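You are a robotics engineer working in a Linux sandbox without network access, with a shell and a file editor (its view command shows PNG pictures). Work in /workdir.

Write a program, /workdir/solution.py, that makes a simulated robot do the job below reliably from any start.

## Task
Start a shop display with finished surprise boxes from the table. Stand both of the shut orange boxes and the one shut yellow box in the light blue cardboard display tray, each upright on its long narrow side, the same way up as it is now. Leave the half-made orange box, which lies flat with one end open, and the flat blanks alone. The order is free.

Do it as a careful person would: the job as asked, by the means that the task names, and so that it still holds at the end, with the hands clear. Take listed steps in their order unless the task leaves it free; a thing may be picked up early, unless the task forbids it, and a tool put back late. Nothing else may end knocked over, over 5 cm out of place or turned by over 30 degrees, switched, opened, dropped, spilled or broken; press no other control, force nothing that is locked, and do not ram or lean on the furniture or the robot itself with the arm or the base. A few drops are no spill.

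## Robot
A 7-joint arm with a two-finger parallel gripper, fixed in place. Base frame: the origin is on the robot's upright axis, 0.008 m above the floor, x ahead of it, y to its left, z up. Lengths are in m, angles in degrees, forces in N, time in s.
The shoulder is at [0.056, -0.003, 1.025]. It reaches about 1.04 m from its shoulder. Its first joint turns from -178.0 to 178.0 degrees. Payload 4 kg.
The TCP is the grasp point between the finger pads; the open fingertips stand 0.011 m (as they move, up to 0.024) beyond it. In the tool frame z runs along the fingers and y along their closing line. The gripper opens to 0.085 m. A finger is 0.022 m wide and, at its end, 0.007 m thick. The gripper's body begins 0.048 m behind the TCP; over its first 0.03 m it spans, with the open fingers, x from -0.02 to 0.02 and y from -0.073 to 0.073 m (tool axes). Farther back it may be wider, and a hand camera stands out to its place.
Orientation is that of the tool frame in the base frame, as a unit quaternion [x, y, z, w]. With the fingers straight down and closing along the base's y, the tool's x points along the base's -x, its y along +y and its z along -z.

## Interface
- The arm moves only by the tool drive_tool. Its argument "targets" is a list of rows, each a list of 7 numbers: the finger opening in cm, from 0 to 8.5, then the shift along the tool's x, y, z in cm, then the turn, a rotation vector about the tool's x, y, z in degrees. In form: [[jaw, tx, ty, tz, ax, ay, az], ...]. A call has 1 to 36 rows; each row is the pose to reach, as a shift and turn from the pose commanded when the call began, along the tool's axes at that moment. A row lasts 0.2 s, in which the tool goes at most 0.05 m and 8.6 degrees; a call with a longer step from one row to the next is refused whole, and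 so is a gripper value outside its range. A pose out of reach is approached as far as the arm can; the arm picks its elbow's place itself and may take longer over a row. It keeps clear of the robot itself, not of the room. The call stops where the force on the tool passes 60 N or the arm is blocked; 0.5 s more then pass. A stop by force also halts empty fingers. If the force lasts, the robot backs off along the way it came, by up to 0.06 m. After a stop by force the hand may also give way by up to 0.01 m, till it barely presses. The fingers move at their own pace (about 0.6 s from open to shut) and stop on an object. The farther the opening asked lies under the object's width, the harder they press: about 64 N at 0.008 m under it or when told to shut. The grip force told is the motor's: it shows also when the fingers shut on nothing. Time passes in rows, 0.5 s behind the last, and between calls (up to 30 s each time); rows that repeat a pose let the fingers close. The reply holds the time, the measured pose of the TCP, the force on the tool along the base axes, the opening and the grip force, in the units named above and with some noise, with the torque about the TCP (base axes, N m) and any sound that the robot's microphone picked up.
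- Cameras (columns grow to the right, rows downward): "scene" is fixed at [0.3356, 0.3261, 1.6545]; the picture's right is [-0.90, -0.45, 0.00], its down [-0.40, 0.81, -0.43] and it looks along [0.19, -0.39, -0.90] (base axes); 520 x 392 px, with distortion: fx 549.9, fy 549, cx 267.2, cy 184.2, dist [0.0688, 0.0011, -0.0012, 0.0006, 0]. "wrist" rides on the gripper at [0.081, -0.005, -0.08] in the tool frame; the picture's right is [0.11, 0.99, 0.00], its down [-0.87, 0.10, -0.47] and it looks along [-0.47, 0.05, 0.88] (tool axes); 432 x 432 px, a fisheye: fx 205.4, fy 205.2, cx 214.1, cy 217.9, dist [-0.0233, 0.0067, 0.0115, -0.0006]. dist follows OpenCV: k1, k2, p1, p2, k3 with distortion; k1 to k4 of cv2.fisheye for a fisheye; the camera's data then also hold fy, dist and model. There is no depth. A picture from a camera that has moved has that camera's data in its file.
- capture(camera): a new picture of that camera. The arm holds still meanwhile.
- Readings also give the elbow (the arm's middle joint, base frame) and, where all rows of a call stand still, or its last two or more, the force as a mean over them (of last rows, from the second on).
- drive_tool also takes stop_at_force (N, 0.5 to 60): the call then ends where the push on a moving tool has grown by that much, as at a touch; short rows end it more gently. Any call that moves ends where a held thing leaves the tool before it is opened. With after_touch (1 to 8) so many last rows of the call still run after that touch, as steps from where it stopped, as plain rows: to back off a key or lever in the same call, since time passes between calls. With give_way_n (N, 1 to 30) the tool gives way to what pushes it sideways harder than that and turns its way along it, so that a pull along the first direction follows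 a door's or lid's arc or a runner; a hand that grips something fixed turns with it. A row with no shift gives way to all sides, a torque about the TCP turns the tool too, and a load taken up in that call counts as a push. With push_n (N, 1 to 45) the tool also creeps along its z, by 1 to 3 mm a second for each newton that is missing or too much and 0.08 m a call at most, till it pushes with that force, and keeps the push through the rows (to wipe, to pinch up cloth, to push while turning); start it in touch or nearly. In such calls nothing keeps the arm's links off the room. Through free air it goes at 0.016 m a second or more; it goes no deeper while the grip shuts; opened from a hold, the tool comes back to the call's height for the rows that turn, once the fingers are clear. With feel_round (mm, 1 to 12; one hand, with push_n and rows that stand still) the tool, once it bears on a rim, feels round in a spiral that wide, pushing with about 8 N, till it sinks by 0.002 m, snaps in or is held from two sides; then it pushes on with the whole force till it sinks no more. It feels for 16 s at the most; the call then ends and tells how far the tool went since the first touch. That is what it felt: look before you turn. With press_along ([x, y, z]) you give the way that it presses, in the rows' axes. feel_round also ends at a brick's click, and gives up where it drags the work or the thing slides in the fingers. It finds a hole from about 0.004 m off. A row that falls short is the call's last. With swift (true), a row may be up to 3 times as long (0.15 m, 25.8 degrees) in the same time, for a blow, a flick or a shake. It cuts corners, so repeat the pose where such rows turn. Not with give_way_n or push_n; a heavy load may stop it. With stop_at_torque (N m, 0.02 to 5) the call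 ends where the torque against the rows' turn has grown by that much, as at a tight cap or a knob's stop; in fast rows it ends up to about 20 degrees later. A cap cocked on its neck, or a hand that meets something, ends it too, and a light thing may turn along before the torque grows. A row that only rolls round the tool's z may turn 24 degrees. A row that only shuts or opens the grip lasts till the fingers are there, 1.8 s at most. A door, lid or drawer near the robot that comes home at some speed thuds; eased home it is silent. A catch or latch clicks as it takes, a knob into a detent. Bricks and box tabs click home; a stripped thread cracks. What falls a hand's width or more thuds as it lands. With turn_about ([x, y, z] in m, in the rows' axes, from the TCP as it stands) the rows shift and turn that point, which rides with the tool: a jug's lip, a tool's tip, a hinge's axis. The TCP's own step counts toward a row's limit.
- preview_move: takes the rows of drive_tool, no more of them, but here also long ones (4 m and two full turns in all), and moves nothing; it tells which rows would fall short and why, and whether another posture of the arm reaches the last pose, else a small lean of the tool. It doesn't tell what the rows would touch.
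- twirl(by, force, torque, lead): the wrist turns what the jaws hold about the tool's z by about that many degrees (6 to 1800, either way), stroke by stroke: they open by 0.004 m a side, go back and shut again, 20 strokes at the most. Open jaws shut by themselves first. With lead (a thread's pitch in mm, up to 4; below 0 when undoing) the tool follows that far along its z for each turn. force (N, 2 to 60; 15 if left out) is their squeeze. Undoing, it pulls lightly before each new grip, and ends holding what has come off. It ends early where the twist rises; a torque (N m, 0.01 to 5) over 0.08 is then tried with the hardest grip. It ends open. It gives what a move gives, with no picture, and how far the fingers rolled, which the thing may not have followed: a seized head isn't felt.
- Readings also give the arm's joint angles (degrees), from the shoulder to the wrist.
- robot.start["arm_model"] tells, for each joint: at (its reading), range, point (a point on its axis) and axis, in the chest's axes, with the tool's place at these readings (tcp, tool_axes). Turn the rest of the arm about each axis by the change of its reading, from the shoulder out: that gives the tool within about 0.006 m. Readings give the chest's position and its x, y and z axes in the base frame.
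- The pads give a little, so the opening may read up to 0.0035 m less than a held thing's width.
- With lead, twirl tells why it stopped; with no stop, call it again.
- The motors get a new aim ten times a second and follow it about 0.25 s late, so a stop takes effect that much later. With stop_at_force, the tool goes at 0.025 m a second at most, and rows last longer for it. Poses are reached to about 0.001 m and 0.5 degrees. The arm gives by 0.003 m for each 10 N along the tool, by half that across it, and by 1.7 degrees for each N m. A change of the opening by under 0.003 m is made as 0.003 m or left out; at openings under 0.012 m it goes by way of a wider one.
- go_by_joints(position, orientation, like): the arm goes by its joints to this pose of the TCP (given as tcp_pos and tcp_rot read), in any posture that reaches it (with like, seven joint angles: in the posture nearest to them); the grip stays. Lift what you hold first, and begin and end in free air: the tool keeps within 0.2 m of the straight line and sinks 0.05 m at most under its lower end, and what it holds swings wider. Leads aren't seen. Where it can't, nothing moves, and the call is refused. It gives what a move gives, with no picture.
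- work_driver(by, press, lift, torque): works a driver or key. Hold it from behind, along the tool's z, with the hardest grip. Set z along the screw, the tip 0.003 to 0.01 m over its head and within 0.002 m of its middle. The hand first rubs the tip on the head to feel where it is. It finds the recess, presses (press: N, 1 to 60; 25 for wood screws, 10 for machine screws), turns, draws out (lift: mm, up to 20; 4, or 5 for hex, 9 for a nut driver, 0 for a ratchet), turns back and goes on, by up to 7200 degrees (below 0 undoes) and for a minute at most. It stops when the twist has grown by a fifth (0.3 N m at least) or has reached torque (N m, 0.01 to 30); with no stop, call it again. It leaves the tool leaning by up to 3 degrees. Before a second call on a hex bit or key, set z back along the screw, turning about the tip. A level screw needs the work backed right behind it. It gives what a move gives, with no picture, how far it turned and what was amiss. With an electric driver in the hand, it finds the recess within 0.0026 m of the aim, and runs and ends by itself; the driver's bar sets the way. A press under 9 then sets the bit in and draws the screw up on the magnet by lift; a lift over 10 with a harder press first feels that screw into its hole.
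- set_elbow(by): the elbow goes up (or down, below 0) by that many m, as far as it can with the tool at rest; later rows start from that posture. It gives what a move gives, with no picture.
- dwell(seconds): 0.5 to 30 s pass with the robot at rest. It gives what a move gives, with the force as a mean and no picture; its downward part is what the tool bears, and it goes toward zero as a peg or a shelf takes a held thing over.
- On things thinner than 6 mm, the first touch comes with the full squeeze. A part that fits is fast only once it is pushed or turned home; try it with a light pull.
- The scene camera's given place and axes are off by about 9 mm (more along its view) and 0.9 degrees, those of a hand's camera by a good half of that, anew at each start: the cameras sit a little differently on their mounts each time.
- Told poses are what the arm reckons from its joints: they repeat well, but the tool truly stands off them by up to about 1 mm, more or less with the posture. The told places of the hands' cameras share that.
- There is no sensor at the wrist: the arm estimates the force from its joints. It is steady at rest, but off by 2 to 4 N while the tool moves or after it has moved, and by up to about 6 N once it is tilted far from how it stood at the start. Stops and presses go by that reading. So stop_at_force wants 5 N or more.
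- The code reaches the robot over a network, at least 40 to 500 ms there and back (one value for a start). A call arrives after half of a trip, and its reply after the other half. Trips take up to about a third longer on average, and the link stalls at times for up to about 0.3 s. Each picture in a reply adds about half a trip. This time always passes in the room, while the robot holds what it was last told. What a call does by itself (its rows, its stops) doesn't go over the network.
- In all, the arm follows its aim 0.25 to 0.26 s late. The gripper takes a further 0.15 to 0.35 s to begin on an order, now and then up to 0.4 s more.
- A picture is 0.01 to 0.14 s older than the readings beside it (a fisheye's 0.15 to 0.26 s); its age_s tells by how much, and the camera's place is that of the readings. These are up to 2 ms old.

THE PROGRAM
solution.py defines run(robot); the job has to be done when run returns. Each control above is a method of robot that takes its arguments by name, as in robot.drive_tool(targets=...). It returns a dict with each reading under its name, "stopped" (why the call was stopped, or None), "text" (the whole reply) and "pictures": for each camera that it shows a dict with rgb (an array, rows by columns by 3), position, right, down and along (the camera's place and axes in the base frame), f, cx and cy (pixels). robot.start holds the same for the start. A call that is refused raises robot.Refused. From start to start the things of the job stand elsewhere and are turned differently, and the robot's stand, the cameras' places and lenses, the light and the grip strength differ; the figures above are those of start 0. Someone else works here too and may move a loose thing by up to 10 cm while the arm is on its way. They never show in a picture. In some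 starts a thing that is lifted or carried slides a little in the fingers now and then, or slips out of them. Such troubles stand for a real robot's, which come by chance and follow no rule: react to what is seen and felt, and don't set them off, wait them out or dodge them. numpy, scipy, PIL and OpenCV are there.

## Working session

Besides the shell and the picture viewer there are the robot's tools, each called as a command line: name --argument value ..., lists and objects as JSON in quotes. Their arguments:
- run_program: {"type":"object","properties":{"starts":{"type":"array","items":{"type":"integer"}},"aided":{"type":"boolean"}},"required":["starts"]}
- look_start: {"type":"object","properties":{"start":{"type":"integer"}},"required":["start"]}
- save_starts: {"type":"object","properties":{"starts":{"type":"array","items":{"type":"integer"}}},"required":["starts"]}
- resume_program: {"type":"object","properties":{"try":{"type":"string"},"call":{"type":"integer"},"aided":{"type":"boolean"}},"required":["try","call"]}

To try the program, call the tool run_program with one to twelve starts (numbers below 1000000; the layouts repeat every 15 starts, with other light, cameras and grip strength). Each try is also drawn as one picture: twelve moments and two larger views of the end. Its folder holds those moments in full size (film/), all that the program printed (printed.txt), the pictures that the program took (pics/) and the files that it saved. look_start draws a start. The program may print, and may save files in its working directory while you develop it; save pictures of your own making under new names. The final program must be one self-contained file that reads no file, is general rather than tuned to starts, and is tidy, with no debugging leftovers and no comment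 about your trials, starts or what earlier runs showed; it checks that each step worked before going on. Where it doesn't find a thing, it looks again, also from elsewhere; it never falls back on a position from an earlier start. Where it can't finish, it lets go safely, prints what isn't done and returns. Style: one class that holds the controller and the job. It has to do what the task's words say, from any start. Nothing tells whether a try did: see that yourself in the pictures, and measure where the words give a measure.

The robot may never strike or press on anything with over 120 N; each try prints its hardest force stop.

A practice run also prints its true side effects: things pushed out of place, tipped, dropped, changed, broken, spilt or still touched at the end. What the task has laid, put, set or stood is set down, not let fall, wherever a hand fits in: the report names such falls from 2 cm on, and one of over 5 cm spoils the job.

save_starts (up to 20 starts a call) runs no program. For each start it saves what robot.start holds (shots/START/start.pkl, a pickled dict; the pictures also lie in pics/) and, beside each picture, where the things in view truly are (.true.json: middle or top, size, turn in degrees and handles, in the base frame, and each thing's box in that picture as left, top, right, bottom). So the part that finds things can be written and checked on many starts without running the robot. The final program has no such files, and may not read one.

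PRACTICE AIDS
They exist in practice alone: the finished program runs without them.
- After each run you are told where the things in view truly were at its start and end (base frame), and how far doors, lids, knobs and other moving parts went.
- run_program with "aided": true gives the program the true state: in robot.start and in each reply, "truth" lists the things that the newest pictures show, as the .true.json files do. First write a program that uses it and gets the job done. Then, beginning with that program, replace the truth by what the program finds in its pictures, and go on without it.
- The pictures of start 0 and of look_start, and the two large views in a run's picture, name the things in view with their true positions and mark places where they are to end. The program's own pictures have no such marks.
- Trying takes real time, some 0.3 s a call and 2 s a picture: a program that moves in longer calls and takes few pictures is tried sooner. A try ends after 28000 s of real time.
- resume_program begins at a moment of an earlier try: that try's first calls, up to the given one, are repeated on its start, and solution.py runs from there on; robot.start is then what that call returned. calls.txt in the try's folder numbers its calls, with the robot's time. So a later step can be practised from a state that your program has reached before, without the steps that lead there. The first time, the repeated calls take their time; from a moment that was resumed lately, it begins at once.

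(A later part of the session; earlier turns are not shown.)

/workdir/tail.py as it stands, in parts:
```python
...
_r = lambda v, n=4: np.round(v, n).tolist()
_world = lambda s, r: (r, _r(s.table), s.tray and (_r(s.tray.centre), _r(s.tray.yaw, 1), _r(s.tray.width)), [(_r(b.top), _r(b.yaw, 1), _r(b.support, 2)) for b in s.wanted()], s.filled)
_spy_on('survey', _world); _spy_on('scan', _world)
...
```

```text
Traceback (most recent call last):
  File "solution.py", line 828, in run
    try: _clean_run(spy)
         ~~~~~~~~~~^^^^^
  File "solution.py", line 786, in run
    DisplayJob(robot).run()
    ~~~~~~~~~~~~~~~~~~~~~^^
  File "solution.py", line 772, in run
    self.fill_tray()
    ~~~~~~~~~~~~~~^^
  File "solution.py", line 766, in fill_tray
    self.scan(LOOK_HEIGHT + 0.02 * idle)
    ~~~~~~~~~^^^^^^^^^^^^^^^^^^^^^^^^^^^
  File "solution.py", line 818, in new
    print('##', name, fmt(self, r, *a), file=self.robot.f, flush=True)
                      ~~~^^^^^^^^^^^^^
TypeError: <lambda>() takes 2 positional arguments but 3 were given

start 38: the program crashed; ended at 106 s after 78 calls; force stops 0; side effects: none; picture: runs/018_start38/film.png
truly, at the start (base frame, m): surprise box middle [0.548, 0.111, 0.786], turned -89.0 degrees; display tray top [0.661, -0.007, 0.755], turned -89.0 degrees; surprise box middle [0.544, 0.157, 0.786], turned 79.0 degrees; surprise box middle [0.531, 0.003, 0.786], turned 17.0 degrees; half-made box barcode panel middle [0.551, -0.166, 0.766], turned to 90.0 degrees (shut 1.0, open 179.0); yellow surprise box lid middle [0.517, 0.046, 0.786], turned to 0.0 degrees (shut 0.0, open 100.0); half-made box front panel middle [0.58, -0.179, 0.777], turned to 90.0 degrees (shut 1.0, open 179.0); half-made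 box bottom flap middle [0.557, -0.227, 0.779], turned to 90.0 degrees (shut 0.0, open 100.0); half-made box bottom flap tab middle [0.551, -0.24, 0.779], turned to 0.0 degrees (shut 0.0, open 90.0); leftmost orange flat box blank front panel middle [0.64, -0.166, 0.756], turned to 3.0 degrees (shut 1.0, open 179.0); rightmost orange flat box blank bottom flap middle [0.587, -0.266, 0.758], turned to 90.0 degrees (shut 0.0, open 100.0); rightmost orange flat box blank bottom flap tab middle [0.576, -0.274, 0.758], turned to 0.0 degrees (shut 0.0, open 90.0); display tray middle [0.661, -0.007, 0.81], turned -89.0 degrees; rightmost orange flat box blank front panel middle [0.629, -0.233, 0.759], turned to 8.0 degrees (shut 1.0, open 179.0); rightmost orange flat box blank top left dust flap middle [0.656, -0.185, 0.758], turned to -0.0 degrees (shut -30.0, open 110.0); rightmost orange surprise box lid middle [0.499, 0.165, 0.786], turned to 0.0 degrees (shut 0.0, open 100.0)
truly, at the end (base frame, m): surprise box middle [0.548, 0.111, 0.786], turned -89.0 degrees; display tray top [0.661, -0.007, 0.755], turned -89.0 degrees; surprise box middle [0.544, 0.157, 0.786], turned 79.0 degrees; surprise box middle [0.659, -0.049, 0.787], turned -89.0 degrees; display tray middle [0.661, -0.007, 0.81], turned -89.0 degrees; rightmost orange surprise box lid middle [0.499, 0.165, 0.786], turned to 0.0 degrees (shut 0.0, open 100.0); half-made box top lid tab middle [0.596, -0.143, 0.775], turned to 90.0 degrees (shut 0.0, open 90.0); half-made box top lid middle [0.599, -0.138, 0.766], turned to -0.0 degrees (shut 0.0, open 100.0); surprise box middle [0.556, 0.228, 0.786], turned -90.0 degrees; leftmost orange flat box blank top left dust flap middle [0.682, -0.131, 0.755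], turned to -0.0 degrees (shut -30.0, open 110.0); half-made box front panel middle [0.58, -0.179, 0.777], turned to 90.0 degrees (shut 1.0, open 179.0); half-made box barcode panel middle [0.551, -0.166, 0.766], turned to 90.0 degrees (shut 1.0, open 179.0); toy horse middle [0.781, 0.085, 0.758], turned -99.0 degrees; surprise box middle [0.666, 0.238, 0.786], turned -79.0 degrees; leftmost orange flat box blank front panel middle [0.64, -0.166, 0.756], turned to 3.0 degrees (shut 1.0, open 179.0); surprise box middle [0.557, 0.256, 0.786], turned -86.0 degrees
truly, parts that move: half-made box barcode panel turns from 1 (shut) to 179 (open) degrees: 90 at the start, 90 to 90 on the way, 90 at the end; yellow surprise box lid turns from 0 (shut) to 100 (open) degrees: 0 at the start, 0 to 0 on the way, 0 at the end; half-made box front panel turns from 1 (shut) to 179 (open) degrees: 90 at the start, 90 to 90 on the way, 90 at the end; half-made box bottom flap turns from 0 (shut) to 100 (open) degrees: 90 at the start, 90 to 90 on the way, 90 at the end; half-made box bottom flap tab turns from 0 (shut) to 90 (open) degrees: 0 at the start, 0 to 0 on the way, 0 at the end; leftmost orange flat box blank front panel turns from 1 (shut) to 179 (open) degrees: 3 at the start, 3 to 3 on the way, 3 at the end; rightmost orange flat box blank bottom flap turns from 0 (shut) to 100 (open) degrees: 90 at the start, 90 to 90 on the way, 90 at the end; rightmost orange flat box blank bottom flap tab turns from 0 (shut) to 90 (open) degrees: 0 at the start, 0 to 0 on the way, 0 at the end
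Traceback (most recent call last):
  File "solution.py", line 828, in run
    try: _clean_run(spy)
         ~~~~~~~~~~^^^^^
  File "solution.py", line 786, in run
    DisplayJob(robot).run()
    ~~~~~~~~~~~~~~~~~~~~~^^
  File "solution.py", line 772, in run
    self.fill_tray()
    ~~~~~~~~~~~~~~^^
  File "solution.py", line 766, in fill_tray
    self.scan(LOOK_HEIGHT + 0.02 * idle)
    ~~~~~~~~~^^^^^^^^^^^^^^^^^^^^^^^^^^^
  File "solution.py", line 818, in new
    print('##', name, fmt(self, r, *a), file=self.robot.f, flush=True)
                      ~~~^^^^^^^^^^^^^
TypeError: <lambda>() takes 2 positional arguments but 3 were given

start 39: the program crashed; ended at 124 s after 85 calls; force stops 0; side effects: box orange broken; picture: runs/018_start39/film.png
truly, at the start (base frame, m): surprise box middle [0.648, 0.109, 0.792], turned 105.0 degrees; display tray top [0.72, -0.015, 0.761], turned -92.0 degrees; surprise box middle [0.636, 0.168, 0.792], turned -95.0 degrees; surprise box middle [0.58, -0.042, 0.792], turned -2.0 degrees; surprise box middle [0.627, 0.302, 0.792], turned -89.0 degrees; surprise box middle [0.627, 0.277, 0.792], turned -88.0 degrees; surprise box middle [0.63, 0.326, 0.792], turned -89.0 degrees; surprise box middle [0.633, 0.353, 0.792], turned -89.0 degrees; surprise box middle [0.629, 0.252, 0.792], turned -89.0 degrees; surprise box middle [0.633, 0.379, 0.792], turned -90.0 degrees; surprise box middle [0.626, 0.224, 0.792], turned -93.0 degrees; surprise box middle [0.63, 0.404, 0.792], turned -90.0 degrees; surprise box middle [0.631, 0.429, 0.792], turned -91.0 degrees; surprise box middle [0.634, 0.453, 0.792], turned -92.0 degrees; surprise box middle [0.635, 0.478, 0.792], turned -92.0 degrees; leftmost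 orange surprise box lid middle [0.604, 0.097, 0.792], turned to -0.0 degrees (shut 0.0, open 100.0)
truly, at the end (base frame, m): surprise box middle [0.648, 0.109, 0.792], turned 105.0 degrees; display tray top [0.72, -0.015, 0.761], turned -92.0 degrees; surprise box middle [0.636, 0.168, 0.792], turned -95.0 degrees; surprise box middle [0.58, -0.042, 0.792], turned -2.0 degrees; yellow surprise box lid middle [0.58, 0.003, 0.792], turned to 0.0 degrees (shut 0.0, open 100.0); display tray middle [0.72, -0.015, 0.814], turned -92.0 degrees; leftmost orange surprise box lid middle [0.603, 0.097, 0.792], turned to 6.0 degrees (shut 0.0, open 100.0); half-made box top lid tab middle [0.65, -0.149, 0.781], turned to 90.0 degrees (shut 0.0, open 90.0); half-made box top lid middle [0.653, -0.144, 0.772], turned to -0.0 degrees (shut 0.0, open 100.0); half-made box front panel middle [0.632, -0.183, 0.783], turned to 90.0 degrees (shut 1.0, open 179.0); half-made box barcode panel middle [0.604, -0.169, 0.772], turned to 90.0 degrees (shut 1.0, open 179.0); leftmost orange flat box blank top left dust flap middle [0.736, -0.14, 0.761], turned to -0.0 degrees (shut -30.0, open 110.0); leftmost orange flat box blank front panel middle [0.692, -0.173, 0.762], turned to 3.0 degrees (shut 1.0, open 179.0); rightmost orange flat box blank top left dust flap middle [0.707, -0.192, 0.764], turned to -0.0 degrees (shut -30.0, open 110.0); charm bead middle [0.833, -0.041, 0.767], turned -91.0 degrees; leftmost orange flat box blank top lid middle [0.748, -0.179, 0.76], turned to 90.0 degrees (shut 0.0, open 100.0)
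truly, parts that move: leftmost orange surprise box lid turns from 0 (shut) to 100 (open) degrees: -0 at the start, -0 to 6 on the way, 6 at the end; yellow surprise box lid turns from 0 (shut) to 100 (open) degrees: 0 at the start, 0 to 0 on the way, 0 at the end; half-made box barcode panel turns from 1 (shut) to 179 (open) degrees: 90 at the start, 90 to 90 on the way, 90 at the end; half-made box top lid tab turns from 0 (shut) to 90 (open) degrees: 90 at the start, 90 to 90 on the way, 90 at the end; half-made box front panel turns from 1 (shut) to 179 (open) degrees: 90 at the start, 90 to 90 on the way, 90 at the end; half-made box top lid turns from 0 (shut) to 100 (open) degrees: -0 at the start, -0 to -0 on the way, -0 at the end; half-made box bottom flap turns from 0 (shut) to 100 (open) degrees: 90 at the start, 90 to 90 on the way, 90 at the end; half-made box bottom flap tab turns from 0 (shut) to 90 (open) degrees: 0 at the start, 0 to 0 on the way, 0 at the end
50 pick/grip/set_jaws [0.6483, 0.1089, 0.8159] 0.0187 ['heard: crack', 'stopped in row 3: the held thing left the tool; the commanded pose is now the measured one']
Traceback (most recent call last):
  File "solution.py", line 828, in run
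    try: _clean_run(spy)
         ~~~~~~~~~~^^^^^
  File "solution.py", line 786, in run
    DisplayJob(robot).run()
    ~~~~~~~~~~~~~~~~~~~~~^^
  File "solution.py", line 772, in run
    self.fill_tray()
    ~~~~~~~~~~~~~~^^
  File "solution.py", line 766, in fill_tray
    self.scan(LOOK_HEIGHT + 0.02 * idle)
    ~~~~~~~~~^^^^^^^^^^^^^^^^^^^^^^^^^^^
  File "solution.py", line 818, in new
    print('##', name, fmt(self, r, *a), file=self.robot.f, flush=True)
                      ~~~^^^^^^^^^^^^^
TypeError: <lambda>() takes 2 positional arguments but 3 were given

start 40: the program crashed; ended at 128 s after 77 calls; force stops 0; side effects: none; picture: runs/018_start40/film.png
truly, at the start (base frame, m): surprise box middle [0.613, 0.14, 0.789], turned 83.0 degrees; display tray top [0.705, 0.011, 0.758], turned -90.0 degrees; surprise box middle [0.614, 0.191, 0.789], turned -93.0 degrees; surprise box middle [0.565, -0.021, 0.789], turned 0.0 degrees; half-made box bottom flap tab middle [0.593, -0.221, 0.782], turned to 0.0 degrees (shut 0.0, open 90.0); half-made box bottom flap middle [0.599, -0.208, 0.781], turned to 90.0 degrees (shut 0.0, open 100.0); half-made box barcode panel middle [0.594, -0.147, 0.769], turned to 90.0 degrees (shut 1.0, open 179.0); half-made box front panel middle [0.622, -0.16, 0.78], turned to 90.0 degrees (shut 1.0, open 179.0); rightmost orange flat box blank bottom flap tab middle [0.617, -0.256, 0.761], turned to 0.0 degrees (shut 0.0, open 90.0); rightmost orange flat box blank bottom flap middle [0.629, -0.247, 0.761], turned to 90.0 degrees (shut 0.0, open 100.0); half-made box top lid tab middle [0.639, -0.125, 0.778], turned to 90.0 degrees (shut 0.0, open 90.0); half-made box side panel middle [0.651,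 -0.174, 0.771], turned to 90.0 degrees (shut 3.0, open 90.0); rightmost orange flat box blank bottom right dust  middle [0.655, -0.278, 0.759], turned to 0.0 degrees (shut -30.0, open 110.0); rightmost orange flat box blank front panel middle [0.671, -0.215, 0.762], turned to 8.0 degrees (shut 1.0, open 179.0); leftmost orange flat box blank front panel middle [0.682, -0.149, 0.759], turned to 3.0 degrees (shut 1.0, open 179.0); rightmost orange flat box blank side panel middle [0.695, -0.247, 0.76], turned to 8.0 degrees (shut 3.0, open 90.0)
truly, at the end (base frame, m): surprise box middle [0.702, -0.031, 0.79], turned -89.0 degrees; display tray top [0.705, 0.01, 0.758], turned -89.0 degrees; surprise box middle [0.614, 0.191, 0.789], turned -93.0 degrees; surprise box middle [0.565, -0.021, 0.789], turned 0.0 degrees; half-made box top lid tab middle [0.639, -0.125, 0.778], turned to 90.0 degrees (shut 0.0, open 90.0); half-made box top lid middle [0.642, -0.12, 0.769], turned to -0.0 degrees (shut 0.0, open 100.0); display tray middle [0.705, 0.01, 0.81], turned -89.0 degrees; half-made box front panel middle [0.622, -0.16, 0.78], turned to 90.0 degrees (shut 1.0, open 179.0); half-made box barcode panel middle [0.594, -0.147, 0.769], turned to 90.0 degrees (shut 1.0, open 179.0); half-made box side panel middle [0.651, -0.174, 0.771], turned to 90.0 degrees (shut 3.0, open 90.0); leftmost orange flat box blank front panel middle [0.682, -0.149, 0.759], turned to 3.0 degrees (shut 1.0, open 179.0); leftmost orange flat box blank top left dust flap middle [0.725, -0.114, 0.758], turned to -0.0 degrees (shut -30.0, open 110.0); rightmost orange flat box blank top left dust flap middle [0.698, -0.167, 0.761], turned to -0.0 degrees (shut -30.0, open 110.0); half-made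 box bottom flap middle [0.599, -0.208, 0.781], turned to 90.0 degrees (shut 0.0, open 100.0); leftmost orange flat box blank top lid middle [0.738, -0.152, 0.757], turned to 90.0 degrees (shut 0.0, open 100.0); half-made box bottom flap tab middle [0.593, -0.221, 0.782], turned to 0.0 degrees (shut 0.0, open 90.0)
truly, parts that move: half-made box bottom flap tab turns from 0 (shut) to 90 (open) degrees: 0 at the start, 0 to 0 on the way, 0 at the end; half-made box bottom flap turns from 0 (shut) to 100 (open) degrees: 90 at the start, 90 to 90 on the way, 90 at the end; half-made box barcode panel turns from 1 (shut) to 179 (open) degrees: 90 at the start, 90 to 90 on the way, 90 at the end; half-made box front panel turns from 1 (shut) to 179 (open) degrees: 90 at the start, 90 to 90 on the way, 90 at the end; rightmost orange flat box blank bottom flap tab turns from 0 (shut) to 90 (open) degrees: 0 at the start, 0 to 0 on the way, 0 at the end; rightmost orange flat box blank bottom flap turns from 0 (shut) to 100 (open) degrees: 90 at the start, 90 to 90 on the way, 90 at the end; half-made box top lid tab turns from 0 (shut) to 90 (open) degrees: 90 at the start, 90 to 90 on the way, 90 at the end; half-made box side panel turns from 3 (shut) to 90 (open) degrees: 90 at the start, 90 to 90 on the way, 90 at the end
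Traceback (most recent call last):
  File "solution.py", line 828, in run
    try: _clean_run(spy)
         ~~~~~~~~~~^^^^^
  File "solution.py", line 786, in run
    DisplayJob(robot).run()
    ~~~~~~~~~~~~~~~~~~~~~^^
  File "solution.py", line 772, in run
    self.fill_tray()
    ~~~~~~~~~~~~~~^^
  File "solution.py", line 766, in fill_tray
    self.scan(LOOK_HEIGHT + 0.02 * idle)
    ~~~~~~~~~^^^^^^^^^^^^^^^^^^^^^^^^^^^
  File "solution.py", line 818, in new
    print('##', name, fmt(self, r, *a), file=self.robot.f, flush=True)
                      ~~~^^^^^^^^^^^^^
TypeError: <lambda>() takes 2 positional arguments but 3 were given

start 41: the program crashed; ended at 102 s after 70 calls; force stops 0; side effects: none; picture: runs/018_start41/film.png
truly, at the start (base frame, m): surprise box middle [0.61, 0.165, 0.782], turned 84.0 degrees; display tray top [0.709, 0.041, 0.751], turned -89.0 degrees; surprise box middle [0.617, 0.221, 0.782], turned -92.0 degrees; surprise box middle [0.581, 0.076, 0.782], turned 30.0 degrees; half-made box bottom flap tab middle [0.599, -0.191, 0.775], turned to 0.0 degrees (shut 0.0, open 90.0); half-made box bottom flap middle [0.605, -0.178, 0.775], turned to 90.0 degrees (shut 0.0, open 100.0); half-made box barcode panel middle [0.599, -0.117, 0.763], turned to 90.0 degrees (shut 1.0, open 179.0); half-made box front panel middle [0.628, -0.13, 0.774], turned to 90.0 degrees (shut 1.0, open 179.0); half-made box top lid tab middle [0.644, -0.095, 0.771], turned to 90.0 degrees (shut 0.0, open 90.0); rightmost orange flat box blank bottom flap tab middle [0.624, -0.226, 0.754], turned to 0.0 degrees (shut 0.0, open 90.0); half-made box side panel middle [0.656, -0.144, 0.765], turned to 90.0 degrees (shut 3.0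, open 90.0); rightmost orange flat box blank bottom flap middle [0.635, -0.217, 0.754], turned to 90.0 degrees (shut 0.0, open 100.0); half-made box top lid middle [0.647, -0.09, 0.762], turned to -0.0 degrees (shut 0.0, open 100.0); rightmost orange flat box blank front panel middle [0.677, -0.185, 0.755], turned to 8.0 degrees (shut 1.0, open 179.0); rightmost orange flat box blank bottom right dust  middle [0.662, -0.247, 0.753], turned to 0.0 degrees (shut -30.0, open 110.0); leftmost orange flat box blank front panel middle [0.688, -0.118, 0.752], turned to 3.0 degrees (shut 1.0, open 179.0)
truly, at the end (base frame, m): surprise box middle [0.61, 0.165, 0.782], turned 84.0 degrees; display tray top [0.709, 0.041, 0.751], turned -89.0 degrees; surprise box middle [0.617, 0.221, 0.782], turned -92.0 degrees; surprise box middle [0.708, -0.002, 0.784], turned -89.0 degrees; leftmost orange surprise box lid middle [0.565, 0.169, 0.782], turned to -0.0 degrees (shut 0.0, open 100.0); rightmost orange surprise box lid middle [0.663, 0.22, 0.782], turned to 0.0 degrees (shut 0.0, open 100.0); display tray middle [0.709, 0.041, 0.808], turned -89.0 degrees; rightmost green surprise box lid middle [0.651, 0.277, 0.782], turned to 0.0 degrees (shut 0.0, open 100.0); surprise box middle [0.605, 0.277, 0.782], turned -90.0 degrees; surprise box middle [0.715, 0.286, 0.782], turned -79.0 degrees; surprise box middle [0.607, 0.305, 0.782], turned -86.0 degrees; fifth-from-left green surprise box lid middle [0.652, 0.308, 0.782], turned to 0.0 degrees (shut 0.0, open 100.0); toy bottle middle [0.828, 0.089, 0.756], turned 27.0 degrees; toy horse middle [0.827, 0.114, 0.754], turned -107.0 degrees; half-made box top lid tab middle [0.644, -0.095, 0.771], turned to 90.0 degrees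 (shut 0.0, open 90.0); surprise box middle [0.708, 0.316, 0.782], turned -78.0 degrees
truly, parts that move: half-made box bottom flap tab turns from 0 (shut) to 90 (open) degrees: 0 at the start, 0 to 0 on the way, 0 at the end; half-made box bottom flap turns from 0 (shut) to 100 (open) degrees: 90 at the start, 90 to 90 on the way, 90 at the end; half-made box barcode panel turns from 1 (shut) to 179 (open) degrees: 90 at the start, 90 to 90 on the way, 90 at the end; half-made box front panel turns from 1 (shut) to 179 (open) degrees: 90 at the start, 90 to 90 on the way, 90 at the end; half-made box top lid tab turns from 0 (shut) to 90 (open) degrees: 90 at the start, 90 to 90 on the way, 90 at the end; rightmost orange flat box blank bottom flap tab turns from 0 (shut) to 90 (open) degrees: 0 at the start, 0 to 0 on the way, 0 at the end; half-made box side panel turns from 3 (shut) to 90 (open) degrees: 90 at the start, 90 to 90 on the way, 90 at the end; rightmost orange flat box blank bottom flap turns from 0 (shut) to 100 (open) degrees: 90 at the start, 90 to 90 on the way, 90 at the end
Traceback (most recent call last):
  File "solution.py", line 828, in run
    try: _clean_run(spy)
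         ~~~~~~~~~~^^^^^
  File "solution.py", line 786, in run
    DisplayJob(robot).run()
    ~~~~~~~~~~~~~~~~~~~~~^^
  File "solution.py", line 772, in run
    self.fill_tray()
    ~~~~~~~~~~~~~~^^
  File "solution.py", line 766, in fill_tray
    self.scan(LOOK_HEIGHT + 0.02 * idle)
    ~~~~~~~~~^^^^^^^^^^^^^^^^^^^^^^^^^^^
  File "solution.py", line 818, in new
    print('##', name, fmt(self, r, *a), file=self.robot.f, flush=True)
                      ~~~^^^^^^^^^^^^^
TypeError: <lambda>() takes 2 positional arguments but 3 were given

start 42: the program crashed; ended at 118 s after 77 calls; force stops 0; side effects: none; picture: runs/018_start42/film.png
truly, at the start (base frame, m): surprise box middle [0.678, 0.104, 0.773], turned -75.0 degrees; display tray top [0.733, -0.023, 0.742], turned -90.0 degrees; surprise box middle [0.699, 0.181, 0.773], turned -91.0 degrees; surprise box middle [0.615, -0.04, 0.773], turned -32.0 degrees; surprise box middle [0.632, 0.268, 0.773], turned -86.0 degrees; surprise box middle [0.635, 0.243, 0.773], turned -87.0 degrees; surprise box middle [0.633, 0.215, 0.773], turned -91.0 degrees; surprise box middle [0.632, 0.293, 0.773], turned -87.0 degrees; surprise box middle [0.634, 0.317, 0.773], turned -87.0 degrees; surprise box middle [0.636, 0.344, 0.773], turned -87.0 degrees; surprise box middle [0.636, 0.37, 0.773], turned -88.0 degrees; surprise box middle [0.632, 0.395, 0.773], turned -88.0 degrees; surprise box middle [0.633, 0.42, 0.773], turned -89.0 degrees; surprise box middle [0.73, 0.28, 0.773], turned -81.0 degrees; surprise box middle [0.736, 0.252, 0.773], turned -79.0 degrees; surprise box middle [0.729, 0.305, 0.773], turned -79.0 degrees
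truly, at the end (base frame, m): surprise box middle [0.678, 0.104, 0.773], turned -75.0 degrees; display tray top [0.733, -0.023, 0.742], turned -90.0 degrees; surprise box middle [0.699, 0.181, 0.773], turned -91.0 degrees; surprise box middle [0.732, 0.023, 0.775], turned -90.0 degrees; surprise box middle [0.743, 0.222, 0.773], turned -80.0 degrees; surprise box middle [0.736, 0.252, 0.773], turned -79.0 degrees; surprise box middle [0.633, 0.215, 0.773], turned -91.0 degrees; surprise box middle [0.73, 0.28, 0.773], turned -81.0 degrees; toy dinosaur middle [0.853, 0.141, 0.746], turned -69.0 degrees; surprise box middle [0.635, 0.243, 0.773], turned -87.0 degrees; display tray middle [0.733, -0.023, 0.8], turned -90.0 degrees; surprise box middle [0.729, 0.305, 0.773], turned -79.0 degrees; toy horse middle [0.855, 0.067, 0.745], turned -100.0 degrees; bottom green flat box blank bottom flap tab middle [0.851, 0.216, 0.743], turned to 0.0 degrees (shut 0.0, open 90.0); surprise box middle [0.632, 0.268, 0.773], turned -86.0 degrees; second-from-top green flat box blank bottom flap t middle [0.867, 0.201, 0.746], turned to 0.0 degrees (shut 0.0, open 90.0)
truly, parts that move: yellow surprise box lid turns from 0 (shut) to 100 (open) degrees: 0 at the start, 0 to 0 on the way, 0 at the end; half-made box barcode panel turns from 1 (shut) to 179 (open) degrees: 90 at the start, 90 to 90 on the way, 90 at the end; half-made box top lid tab turns from 0 (shut) to 90 (open) degrees: 90 at the start, 90 to 90 on the way, 90 at the end; half-made box front panel turns from 1 (shut) to 179 (open) degrees: 90 at the start, 90 to 90 on the way, 90 at the end; half-made box top lid turns from 0 (shut) to 100 (open) degrees: -0 at the start, -0 to -0 on the way, -0 at the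 end; half-made box bottom flap turns from 0 (shut) to 100 (open) degrees: 90 at the start, 90 to 90 on the way, 90 at the end; half-made box bottom flap tab turns from 0 (shut) to 90 (open) degrees: 0 at the start, 0 to 0 on the way, 0 at the end; half-made box side panel turns from 3 (shut) to 90 (open) degrees: 90 at the start, 90 to 90 on the way, 90 at the end
Traceback (most recent call last):
  File "solution.py", line 828, in run
    try: _clean_run(spy)
         ~~~~~~~~~~^^^^^
  File "solution.py", line 786, in run
    DisplayJob(robot).run()
    ~~~~~~~~~~~~~~~~~~~~~^^
  File "solution.py", line 772, in run
    self.fill_tray()
    ~~~~~~~~~~~~~~^^
  File "solution.py", line 766, in fill_tray
    self.scan(LOOK_HEIGHT + 0.02 * idle)
    ~~~~~~~~~^^^^^^^^^^^^^^^^^^^^^^^^^^^
  File "solution.py", line 818, in new
    print('##', name, fmt(self, r, *a), file=self.robot.f, flush=True)
                      ~~~^^^^^^^^^^^^^
TypeError: <lambda>() takes 2 positional arguments but 3 were given

start 43: the program crashed; ended at 125 s after 78 calls; force stops 0; side effects: none; picture: runs/018_start43/film.png
truly, at the start (base frame, m): surprise box middle [0.638, 0.12, 0.774], turned -91.0 degrees; display tray top [0.747, -0.002, 0.743], turned -91.0 degrees; surprise box middle [0.66, 0.181, 0.774], turned -94.0 degrees; surprise box middle [0.605, -0.066, 0.774], turned 177.0 degrees; half-made box bottom flap tab middle [0.629, -0.231, 0.768], turned to 0.0 degrees (shut 0.0, open 90.0); half-made box bottom flap middle [0.636, -0.218, 0.767], turned to 90.0 degrees (shut 0.0, open 100.0); yellow surprise box lid middle [0.603, -0.111, 0.774], turned to 0.0 degrees (shut 0.0, open 100.0); rightmost orange flat box blank bottom flap tab middle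 [0.653, -0.266, 0.746], turned to 0.0 degrees (shut 0.0, open 90.0); rightmost orange flat box blank bottom flap middle [0.665, -0.258, 0.747], turned to 90.0 degrees (shut 0.0, open 100.0); half-made box barcode panel middle [0.632, -0.157, 0.755], turned to 90.0 degrees (shut 1.0, open 179.0); half-made box front panel middle [0.66, -0.171, 0.766], turned to 90.0 degrees (shut 1.0, open 179.0); rightmost orange flat box blank bottom right dust  middle [0.69, -0.289, 0.745], turned to 0.0 degrees (shut -30.0, open 110.0); half-made box side panel middle [0.688, -0.185, 0.757], turned to 90.0 degrees (shut 3.0, open 90.0); half-made box top lid tab middle [0.678, -0.136, 0.764], turned to 90.0 degrees (shut 0.0, open 90.0); rightmost orange flat box blank front panel middle [0.708, -0.227, 0.748], turned to 8.0 degrees (shut 1.0, open 179.0); small tray middle [0.708, -0.411, 0.755], turned -100.0 degrees
truly, at the end (base frame, m): surprise box middle [0.744, -0.043, 0.776], turned 89.0 degrees; display tray top [0.747, -0.002, 0.743], turned -91.0 degrees; surprise box middle [0.66, 0.181, 0.774], turned -94.0 degrees; surprise box middle [0.605, -0.066, 0.774], turned 177.0 degrees; leftmost orange surprise box lid middle [0.699, -0.042, 0.776], turned to 0.0 degrees (shut 0.0, open 100.0); half-made box top lid tab middle [0.678, -0.136, 0.764], turned to 90.0 degrees (shut 0.0, open 90.0); half-made box front panel middle [0.66, -0.171, 0.766], turned to 90.0 degrees (shut 1.0, open 179.0); half-made box barcode panel middle [0.632, -0.157, 0.755], turned to 90.0 degrees (shut 1.0, open 179.0); half-made box side panel middle [0.688, -0.185, 0.757], turned to 90.0 degrees (shut 3.0, open 90.0); leftmost orange flat box blank front panel middle [0.72, -0.16,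 0.745], turned to 3.0 degrees (shut 1.0, open 179.0); half-made box bottom flap middle [0.636, -0.218, 0.767], turned to 90.0 degrees (shut 0.0, open 100.0); display tray middle [0.747, -0.002, 0.796], turned -91.0 degrees; rightmost orange flat box blank top left dust flap middle [0.736, -0.179, 0.747], turned to -0.0 degrees (shut -30.0, open 110.0); leftmost orange flat box blank top left dust flap middle [0.764, -0.127, 0.743], turned to -0.0 degrees (shut -30.0, open 110.0); half-made box bottom flap tab middle [0.629, -0.231, 0.768], turned to 0.0 degrees (shut 0.0, open 90.0); leftmost orange flat box blank top lid middle [0.776, -0.165, 0.743], turned to 90.0 degrees (shut 0.0, open 100.0)
truly, parts that move: half-made box bottom flap tab turns from 0 (shut) to 90 (open) degrees: 0 at the start, 0 to 0 on the way, 0 at the end; half-made box bottom flap turns from 0 (shut) to 100 (open) degrees: 90 at the start, 90 to 90 on the way, 90 at the end; yellow surprise box lid turns from 0 (shut) to 100 (open) degrees: 0 at the start, 0 to 0 on the way, 0 at the end; rightmost orange flat box blank bottom flap tab turns from 0 (shut) to 90 (open) degrees: 0 at the start, 0 to 0 on the way, 0 at the end; rightmost orange flat box blank bottom flap turns from 0 (shut) to 100 (open) degrees: 90 at the start, 90 to 90 on the way, 90 at the end; half-made box barcode panel turns from 1 (shut) to 179 (open) degrees: 90 at the start, 90 to 90 on the way, 90 at the end; half-made box front panel turns from 1 (shut) to 179 (open) degrees: 90 at the start, 90 to 90 on the way, 90 at the end; rightmost orange flat box blank bottom right dust  turns from -30 (shut) to 110 (open) degrees: 0 at the start, 0 to 0 on the way, 0 at the end
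Traceback (most recent call last):
  File "solution.py", line 828, in run
    try: _clean_run(spy)
         ~~~~~~~~~~^^^^^
  File "solution.py", line 786, in run
    DisplayJob(robot).run()
    ~~~~~~~~~~~~~~~~~~~~~^^
  File "solution.py", line 772, in run
    self.fill_tray()
    ~~~~~~~~~~~~~~^^
  File "solution.py", line 766, in fill_tray
    self.scan(LOOK_HEIGHT + 0.02 * idle)
    ~~~~~~~~~^^^^^^^^^^^^^^^^^^^^^^^^^^^
  File "solution.py", line 818, in new
    print('##', name, fmt(self, r, *a), file=self.robot.f, flush=True)
                      ~~~^^^^^^^^^^^^^
TypeError: <lambda>() takes 2 positional arguments but 3 were given
```

```bash
cd /workdir && sed -i 's/_world = lambda s, r:/_world = lambda s, r, *a:/' tail.py && grep -E "^(3[5-9]|4[0-9]|5[0-9]) " runs/018_start39/trace.txt | cut -c1-200; echo; grep -E "^(4[0-9]|5[0-9]) " runs/018_start2/trace.txt | cut -c1-160; python3 - <<'EOF'
import glob,re
for r in sorted(glob.glob('/workdir/runs/018*')+glob.glob('/workdir/runs/016*')):
    seq=[];out=[]
    for l in open(r+'/trace.txt'):
        if 'grip/set_jaws' in l:
            m=re.search(r'\] (0\.\d+) ([\d.]+) q',l); seq.append((float(m[1]),float(m[2])))
        elif seq: out.append(' '.join('%.1f:%.1f'%(1e3*o,f) for o,f in seq[::2])); seq=[]
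    print(r[-11:],' | '.join(out))
EOF
```

```text
35 straddle/sink/move 50.4 [0.6482, 0.1089, 0.8154] [14.6, 0.1] [-1.0, 1.0, 2.6] 0.0335 0.0 q [23, 27, -160] 
36 pick/grip/set_jaws 52.1 [0.6483, 0.1089, 0.8157] [14.6, 0.1] [-1.0, 1.0, 2.6] 0.0208 0.0 q [23, 27, -160] 
37 pick/grip/set_jaws 53.6 [0.6483, 0.1089, 0.8158] [14.6, 0.1] [-1.0, 1.0, 2.6] 0.0248 0.1 q [23, 27, -160] 
38 pick/grip/set_jaws 55.4 [0.6483, 0.1089, 0.8158] [14.6, 0.1] [-1.0, 1.0, 2.6] 0.0208 0.0 q [23, 27, -160] 
39 pick/grip/set_jaws 57.1 [0.6483, 0.1089, 0.8158] [14.6, 0.1] [-1.0, 1.0, 2.6] 0.0248 0.1 q [23, 27, -160] 
40 pick/grip/set_jaws 58.7 [0.6483, 0.1089, 0.8158] [14.6, 0.1] [-0.9, 1.0, 2.6] 0.02 1.0 q [23, 27, -160] 
41 pick/grip/set_jaws 60.4 [0.6483, 0.1089, 0.8158] [14.6, 0.1] [-0.9, 1.0, 2.6] 0.0248 0.0 q [23, 27, -160] 
42 pick/grip/set_jaws 62.2 [0.6483, 0.1089, 0.8158] [14.6, 0.1] [-1.0, 1.0, 2.7] 0.02 0.6 q [23, 27, -160] 
43 pick/grip/set_jaws 63.9 [0.6483, 0.1089, 0.8158] [14.6, 0.1] [-1.0, 1.1, 2.7] 0.0248 0.0 q [23, 27, -160] 
44 pick/grip/set_jaws 65.7 [0.6483, 0.1089, 0.8158] [14.6, 0.1] [-1.0, 1.0, 2.7] 0.02 3.2 q [23, 27, -160] 
45 pick/grip/set_jaws 67.2 [0.6483, 0.1089, 0.8158] [14.6, 0.1] [-1.0, 1.1, 2.7] 0.0245 0.0 q [23, 27, -160] 
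46 pick/grip/set_jaws 68.7 [0.6483, 0.1089, 0.8158] [14.6, 0.1] [-1.0, 1.1, 2.7] 0.02 1.5 q [23, 27, -160] 
47 pick/grip/set_jaws 70.2 [0.6483, 0.1089, 0.8158] [14.6, 0.1] [-1.0, 1.0, 2.8] 0.0248 0.0 q [23, 27, -160] 
48 pick/grip/set_jaws 71.8 [0.6483, 0.1089, 0.8158] [14.6, 0.1] [-0.9, 1.1, 2.8] 0.0195 3.8 q [23, 27, -160] 
49 pick/grip/set_jaws 73.3 [0.6483, 0.1089, 0.8158] [14.6, 0.1] [-1.0, 1.1, 2.8] 0.0255 0.0 q [23, 27, -160] 
50 pick/grip/set_jaws 75.7 [0.6483, 0.1089, 0.8159] [14.6, 0.1] [-1.0, 1.1, 2.7] 0.0187 0.1 q [23, 27, -160] ['heard: crack', 'stopped in row 3: the held thing left the tool; the commanded pose is now
51 pick/grip/set_jaws 77.2 [0.6483, 0.1089, 0.8159] [14.6, 0.1] [-0.9, 1.1, 2.8] 0.0248 0.1 q [23, 27, -160] 
52 pick/grip/set_jaws 78.9 [0.6483, 0.1089, 0.8159] [14.6, 0.1] [-1.0, 1.1, 2.8] 0.0175 0.1 q [23, 27, -160] 
53 pick/grip/set_jaws 80.7 [0.6483, 0.1089, 0.8159] [14.6, 0.1] [-1.0, 1.1, 2.8] 0.0248 0.2 q [23, 27, -160] 
54 pick/grip/set_jaws 82.2 [0.6483, 0.1089, 0.8159] [14.6, 0.1] [-1.0, 1.1, 2.7] 0.0175 0.1 q [23, 27, -160] 
55 pick/grip/set_jaws 83.9 [0.6483, 0.1089, 0.8159] [14.6, 0.1] [-1.0, 1.1, 2.7] 0.0248 0.1 q [23, 27, -160] 
56 pick/grip/set_jaws 85.4 [0.6483, 0.1089, 0.8159] [14.6, 0.1] [-0.9, 1.1, 2.7] 0.0175 0.0 q [23, 27, -160] 
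57 pick/grip/set_jaws 87.2 [0.6483, 0.1089, 0.8159] [14.6, 0.1] [-1.0, 1.1, 2.7] 0.0248 0.0 q [23, 27, -160] 
58 pick/grip/set_jaws 88.9 [0.6483, 0.1089, 0.8159] [14.6, 0.1] [-1.0, 1.2, 2.7] 0.0175 0.2 q [23, 27, -160] 
59 pick/grip/set_jaws 90.6 [0.6483, 0.1089, 0.8159] [14.6, 0.1] [-1.1, 1.2, 2.7] 0.0248 0.0 q [23, 27, -160] 

40 pick/grip/set_jaws 66.1 [0.6743, 0.12, 0.8038] [28.1, 0.1] [-0.2, 1.4, 1.5] 0.0201 0.4 q [23, 28, -147] 
41 pick/grip/set_jaws 67.7 [0.6743, 0.12, 0.8038] [28.1, 0.1] [-0.3, 1.5, 1.4] 0.0248 0.0 q [23, 28, -147] 
42 pick/grip/set_jaws 69.5 [0.6743, 0.12, 0.8038] [28.1, 0.1] [-0.2, 1.4, 1.5] 0.0201 0.1 q [23, 28, -147] 
43 pick/grip/set_jaws 71.3 [0.6743, 0.12, 0.8038] [28.1, 0.1] [-0.4, 1.4, 1.5] 0.0248 0.0 q [23, 28, -147] 
44 pick/grip/set_jaws 73.1 [0.6743, 0.12, 0.8038] [28.1, 0.1] [-0.2, 1.4, 1.5] 0.0201 1.5 q [23, 28, -147] 
45 pick/grip/set_jaws 75.0 [0.6743, 0.12, 0.8038] [28.1, 0.1] [-0.3, 1.5, 1.4] 0.0248 0.1 q [23, 28, -147] 
46 pick/grip/set_jaws 76.9 [0.6743, 0.12, 0.8038] [28.1, 0.1] [-0.5, 1.5, 1.4] 0.0201 1.4 q [23, 28, -147] 
47 pick/grip/set_jaws 78.7 [0.6743, 0.12, 0.8038] [28.1, 0.1] [-0.4, 1.4, 1.7] 0.0248 0.0 q [23, 28, -147] 
48 pick/grip/set_jaws 80.4 [0.6743, 0.12, 0.8038] [28.1, 0.1] [-0.3, 1.5, 1.6] 0.0201 2.3 q [23, 28, -147] 
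49 pick/grip/set_jaws 82.2 [0.6743, 0.12, 0.8038] [28.1, 0.1] [-0.1, 1.4, 1.6] 0.0248 0.1 q [23, 28, -147] 
50 pick/grip/set_jaws 84.3 [0.6743, 0.12, 0.8038] [28.1, 0.1] [-0.3, 1.5, 1.4] 0.0201 2.9 q [23, 28, -147] 
51 pick/grip/set_jaws 85.9 [0.6743, 0.12, 0.8038] [28.1, 0.1] [-0.3, 1.4, 1.6] 0.0248 0.1 q [23, 28, -147] 
52 pick/grip/set_jaws 88.4 [0.6743, 0.12, 0.8038] [28.1, 0.1] [-0.2, 1.4, 1.6] 0.0196 5.1 q [23, 28, -147] 
53 carry/rise/move 92.0 [0.674, 0.1207, 0.8949] [28.1, 0.1] [1.8, 1.6, -2.2] 0.0196 5.0 q [23, 30, -150] 
54 carry/travel/reachable PREVIEW every row is in reach ['stopped', 'text', 'every row is in reach', 'truth', 'pictures']
55 carry/travel/move 95.1 [0.7175, -0.0434, 0.8962] [-3.6, 0.2] [0.2, 2.0, -0.9] 0.0172 0.1 q [7, 35, -167] ['heard: thud']
56 transfer/let_go/set_jaws 96.8 [0.7173, -0.0434, 0.8959] [-4.1, 0.2] [0.4, 1.8, -0.9] 0.0252 0.1 q [7, 36, -167] 
57 let_go/rise/move 97.9 [0.7175, -0.0443, 0.9087] [-4.2, 0.2] [1.2, 1.3, -0.5] 0.0252 0.1 q [7, 36, -168] 
58 scan/look_down_on/reachable PREVIEW every row is in reach ['stopped', 'text', 'every row is in reach', 'truth', 'pictures']
59 scan/look_down_on/move 100.1 [0.7468, -0.0335, 0.9393] [15.7, -0.2] [1.0, 1.7, -3.2] 0.0852 0.1 q [3, 32, -155] 
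/016_start2 20.4:0.0 20.4:0.2 20.1:0.9 20.1:0.0 20.1:1.7 20.1:1.8 20.1:2.2 20.1:2.7 19.6:5.1 | 20.1:0.1 20.1:0.1 20.1:0.1 20.1:0.0 20.1:2.0 20.1:1.9 20.1:2.0 20.1:3.4 19.6:4.9 | 20.4:0.1 20.4:0.0 20.4:0.1 20.1:0.8 20.1:2.2 20.1:1.9 20.1:2.0 20.1:3.1 20.1:2.8 19.6:4.2 | 20.4:0.0 20.7:0.0 20.1:0.9 20.1:0.1 20.1:1.7 20.1:2.0 20.1:1.6 19.6:3.6 19.6:4.5
016_start23 20.8:0.1 20.8:0.1 19.9:1.6 19.9:0.9 19.9:4.3 | 20.4:0.0 20.8:0.0 19.9:1.2 19.9:1.2 19.9:4.2 | 20.4:0.0 20.4:0.0 19.9:1.1 19.9:1.1 19.9:3.4 19.9:1.5 19.9:4.6
016_start27 20.9:0.0 20.9:0.0 20.0:1.2 20.0:0.3 20.0:2.5 20.0:3.5 20.0:3.3 19.6:3.7 19.6:6.9 | 20.4:0.0 20.4:0.1 20.4:0.1 20.0:1.2 20.0:0.1 20.0:2.4 20.0:2.9 19.6:4.5 | 20.9:0.0 20.4:1.1 20.0:0.1 20.0:0.0 20.0:2.7 20.0:2.8 20.0:2.9 20.0:4.2
016_start28 20.5:0.0 20.5:0.1 20.5:0.3 20.1:2.1 20.1:0.9 20.1:5.1 | 20.5:0.1 20.5:0.1 20.1:2.2 20.1:0.4 20.1:5.3 | 20.1:0.1 20.1:0.1 20.1:0.1 20.1:0.0 20.1:4.6 20.1:6.4
016_start29 20.8:0.1 20.8:0.0 20.0:1.3 20.0:0.4 20.0:3.6 20.0:1.7 20.0:4.4 | 20.4:0.0 20.4:0.1 20.4:0.0 20.0:2.7 20.0:1.4 20.0:4.7 | 20.4:0.0 20.4:0.0 20.0:1.6 20.0:0.8 20.0:4.6
016_start30 20.7:0.0 19.9:1.0 19.9:0.3 19.9:0.3 19.9:4.4 | 20.7:0.1 20.3:0.0 19.9:1.5 19.9:0.4 19.9:5.2 | 20.3:0.0 20.3:0.1 19.9:0.0 19.9:0.1 19.9:3.1 19.5:6.2
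016_start31 20.4:0.0 20.7:0.0 19.9:1.2 19.9:0.6 19.6:4.4 | 20.4:0.0 20.4:0.1 20.4:0.3 19.9:2.3 19.9:1.3 19.6:5.0 | 20.7:0.0 20.4:0.1 19.9:1.9 19.9:0.9 19.6:4.7
016_start32 20.9:0.0 20.9:0.1 20.0:0.7 20.0:0.2 20.0:3.0 20.0:4.3 | 20.4:0.0 20.4:0.0 20.0:1.2 20.0:0.5 20.0:2.9 20.0:3.6 20.0:4.9 | 20.4:0.0 20.4:0.1 20.0:1.0 20.0:0.3 20.0:3.1 20.0:4.3
016_start33 20.5:0.1 20.5:0.0 20.2:1.4 20.2:0.8 19.4:4.5 | 20.2:0.3 20.5:0.2 20.5:0.2 20.2:2.9 20.2:1.2 19.4:5.0 | 20.9:0.0 20.9:0.0 20.2:1.5 20.2:0.6 19.4:5.0
/016_start7 20.3:0.0 20.3:0.1 20.0:0.8 20.0:0.3 20.0:2.6 20.0:3.2 20.0:3.7 20.0:4.7 | 20.3:0.0 20.3:0.1 20.0:1.4 20.0:0.5 20.0:3.3 20.0:2.9 20.0:3.3 20.0:4.4 | 20.0:0.0 20.0:0.0 20.0:0.0 20.0:2.0 20.0:0.2 20.0:2.9 20.0:3.5 20.0:5.0
/018_start2 20.4:0.0 20.4:0.1 20.1:0.4 20.1:0.1 20.1:1.5 20.1:1.4 20.1:2.3 20.1:2.9 19.6:5.1
018_start27 20.9:0.0 20.9:0.0 20.0:0.3 20.0:0.1 20.0:2.8 20.0:3.5 20.0:2.9 19.6:4.4
018_start34 20.8:0.0 20.4:0.0 20.0:1.5 20.0:0.6 20.0:5.2
018_start35 20.1:0.1 20.1:0.0 20.1:0.1 20.1:3.4 20.1:1.8 19.5:5.0
018_start36 20.3:0.0 20.3:0.1 20.0:1.8 20.0:0.9 19.7:4.5
018_start37 20.5:0.1 20.5:0.1 19.8:1.8 19.8:1.2 19.8:4.4
018_start38 20.5:0.0 20.5:0.0 20.2:1.0 20.2:0.2 20.2:1.4 20.2:2.6 20.2:2.6 20.2:2.0 19.4:4.6
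018_start39 20.8:0.0 20.8:0.0 20.0:1.0 20.0:0.6 20.0:3.2 20.0:1.5 19.5:3.8 18.7:0.1 17.5:0.1 17.5:0.1 17.5:0.0 17.5:0.2 16.8:0.1 16.8:0.0 16.8:0.1 15.5:0.1
018_start40 20.6:0.0 20.6:0.1 19.9:1.0 19.9:0.4 19.9:2.9 19.9:3.6 19.9:3.9 19.9:4.9
018_start41 20.7:0.0 20.7:0.0 20.1:1.0 20.1:0.6 19.6:4.1
018_start42 20.7:0.1 20.7:0.1 20.0:0.4 20.0:0.2 20.0:3.2 20.0:4.9
018_start43 20.4:0.1 20.4:0.1 20.4:0.1 19.9:1.4 19.9:0.4 19.9:3.5 19.7:4.5
```

```bash
cd /workdir && cat > solution.py <<'EOF'
def run(robot):
    def jaws(mm,n=3):
        return robot.drive_tool(targets=[[mm/10,0,0,0,0,0,0]]*n)
    for mm in 19.6,19.4,19.3,19.2,19.1,19.0,18.9,18.8,18.7,18.6,18.5,18.4,18.2,18.0,17.7,17.4,17.0:
        out=[]
        for k in range(8):
            t=jaws(25)['time_s']; s=jaws(mm)
            out.append('%.1f'%s['gripper_force']+('*' if s['time_s']-t>2.1 else ''))
            if k==7 and 'crack' not in s['text']:
                s=robot.dwell(seconds=3); out.append('> %.1f %.1f'%(s['gripper_force'],1e3*s['opening']))
            if 'crack' in s['text']:
                print(mm,*out,'CRACK'); return
        print(mm,*out)
EOF
grep -n "" runs/018_start39/calls.txt | sed -n '1,3p;24,36p' | cut -c1-120
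```

```text
1:1 7.9 s go_by_joints
2:2 8.7 s preview_move
3:3 10.8 s drive_tool
24:24 33.4 s dwell
25:25 33.6 s capture
26:26 37.2 s preview_move
27:27 39.3 s drive_tool
28:28 40.8 s drive_tool
29:29 42.1 s dwell
30:30 42.4 s capture
31:31 43.9 s drive_tool
32:32 45.6 s drive_tool
33:33 46.5 s drive_tool
34:34 48.0 s drive_tool
35:35 50.4 s drive_tool
36:36 52.1 s drive_tool
```

resume_program --try "018_start39" --call 37

```text
start 39: the program ran to its end; ended at 391 s after 189 calls; force stops 0; side effects: box orange broken; the hand isn't clear of box orange; picture: runs/019_start39/film.png
truly, at the start (base frame, m): surprise box middle [0.648, 0.109, 0.792], turned 105.0 degrees; display tray top [0.72, -0.015, 0.761], turned -92.0 degrees; surprise box middle [0.636, 0.168, 0.792], turned -95.0 degrees; surprise box middle [0.58, -0.042, 0.792], turned -2.0 degrees; surprise box middle [0.627, 0.302, 0.792], turned -89.0 degrees; surprise box middle [0.627, 0.277, 0.792], turned -88.0 degrees; surprise box middle [0.63, 0.326, 0.792], turned -89.0 degrees; surprise box middle [0.633, 0.353, 0.792], turned -89.0 degrees; surprise box middle [0.629, 0.252, 0.792], turned -89.0 degrees; surprise box middle [0.633, 0.379, 0.792], turned -90.0 degrees; surprise box middle [0.626, 0.224, 0.792], turned -93.0 degrees; surprise box middle [0.63, 0.404, 0.792], turned -90.0 degrees; surprise box middle [0.631, 0.429, 0.792], turned -91.0 degrees; surprise box middle [0.634, 0.453, 0.792], turned -92.0 degrees; surprise box middle [0.635, 0.478, 0.792], turned -92.0 degrees; leftmost orange surprise box lid middle [0.604, 0.097, 0.792], turned to -0.0 degrees (shut 0.0, open 100.0)
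truly, at the end (base frame, m): surprise box middle [0.648, 0.11, 0.792], turned 105.0 degrees; display tray top [0.72, -0.015, 0.761], turned -92.0 degrees; surprise box middle [0.636, 0.168, 0.792], turned -95.0 degrees; surprise box middle [0.58, -0.042, 0.792], turned -2.0 degrees; leftmost orange surprise box lid tab middle [0.606, 0.104, 0.792], turned to 134.9 degrees (shut 0.0, open 90.0); leftmost orange surprise box lid middle [0.603, 0.097, 0.792], turned to 5.8 degrees (shut 0.0, open 100.0); surprise box middle [0.626, 0.224, 0.792], turned -93.0 degrees; yellow surprise box lid middle [0.58, 0.003, 0.792], turned to 0.0 degrees (shut 0.0, open 100.0); yellow surprise box lid tab middle [0.589, -0.003, 0.792], turned to 90.0 degrees (shut 0.0, open 90.0); surprise box middle [0.629, 0.252, 0.792], turned -89.0 degrees; surprise box middle [0.736, 0.229, 0.792], turned -82.0 degrees; display tray middle [0.72, -0.015, 0.814], turned -92.0 degrees; surprise box middle [0.73, 0.26, 0.792], turned -81.0 degrees; surprise box middle [0.627, 0.277, 0.792], turned -88.0 degrees; toy horse middle [0.828, 0.091, 0.763], turned -73.0 degrees; surprise box middle [0.725, 0.288, 0.792], turned -83.0 degrees
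truly, parts that move: leftmost orange surprise box lid turns from 0 (shut) to 100 (open) degrees: -0 at the start, -0 to 5.8 on the way, 5.8 at the end; yellow surprise box lid turns from 0 (shut) to 100 (open) degrees: 0 at the start, 0 to 0 on the way, 0 at the end; half-made box barcode panel turns from 1 (shut) to 179 (open) degrees: 90 at the start, 90 to 90 on the way, 90 at the end; half-made box top lid tab turns from 0 (shut) to 90 (open) degrees: 90 at the start, 90 to 90 on the way, 90 at the end; half-made box front panel turns from 1 (shut) to 179 (open) degrees: 90 at the start, 90 to 90 on the way, 90 at the end; half-made box top lid turns from 0 (shut) to 100 (open) degrees: -0 at the start, -0 to -0 on the way, -0 at the end; half-made box bottom flap turns from 0 (shut) to 100 (open) degrees: 90 at the start, 90 to 90 on the way, 90 at the end; half-made box bottom flap tab turns from 0 (shut) to 90 (open) degrees: 0 at the start, 0 to 0 on the way, 0 at the end
19.6 0.6 0.2 0.1 0.4 0.0 0.1 0.0 0.0 > 0.0 20.0
19.4 3.3 0.6 0.7 0.8 3.2 1.4 1.0 0.7 > 0.4 20.0
19.3 3.1 1.2 0.5 3.2 1.1 0.8 4.0 1.8 > 1.6 20.0
19.2 4.3 1.1 3.7 1.8 4.2 1.6 3.9 1.8 > 1.8 20.0
19.1 3.7 1.6 3.9 1.3 4.1 1.0 3.8 2.2 > 2.1 20.0
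19.0 4.0 1.6 4.3 1.9 4.4 1.9 4.3 1.1 > 1.9 20.0
18.9 4.2 5.3 2.3 4.0 4.8 1.8 4.4 5.0 > 4.8 19.5
18.8 5.5* 6.0 5.3 6.0 6.1 5.8 5.1 5.4 > 5.5 19.5
18.7 5.8 6.0 5.1 5.9 5.2 5.4 5.7 5.5 > 5.5 19.5
18.6 5.7 5.6 6.2 5.4 5.9 5.9 5.3 5.6 > 5.2 19.5
18.5 5.4 5.4 5.8 5.7 5.8 5.7 5.6 5.1 > 5.6 19.5
18.4 0.1* CRACK
```

```bash
cd /workdir && cat > solution.py <<'EOF'
import numpy as np
def run(robot):
    def jaws(mm,n=3):
        return robot.drive_tool(targets=[[mm/10,0,0,0,0,0,0]]*n)
    for mm in np.arange(19.4,16,-0.1):
        out=[]
        for k in range(4):
            t=jaws(25)['time_s']; s=jaws(mm)
            out.append('%.1f'%s['gripper_force']+('*' if s['time_s']-t>2.1 else ''))
            if 'crack' in s['text'] or s['gripper_force']>15:
                print('%.1f'%mm,*out,'CRACK' if 'crack' in s['text'] else 'hard'); return
        print('%.1f:'%mm,*out,'(%.1f)'%(1e3*s['opening']),end=' | ')
EOF
for s in 018_start2 018_start34 018_start38 018_start27 016_start23 016_start28; do echo $s $(grep -m1 grip/set_jaws runs/$s/trace.txt | cut -d' ' -f1); done
```

```text
018_start2 36
018_start34 37
018_start38 36
018_start27 36
016_start23 34
016_start28 34
```

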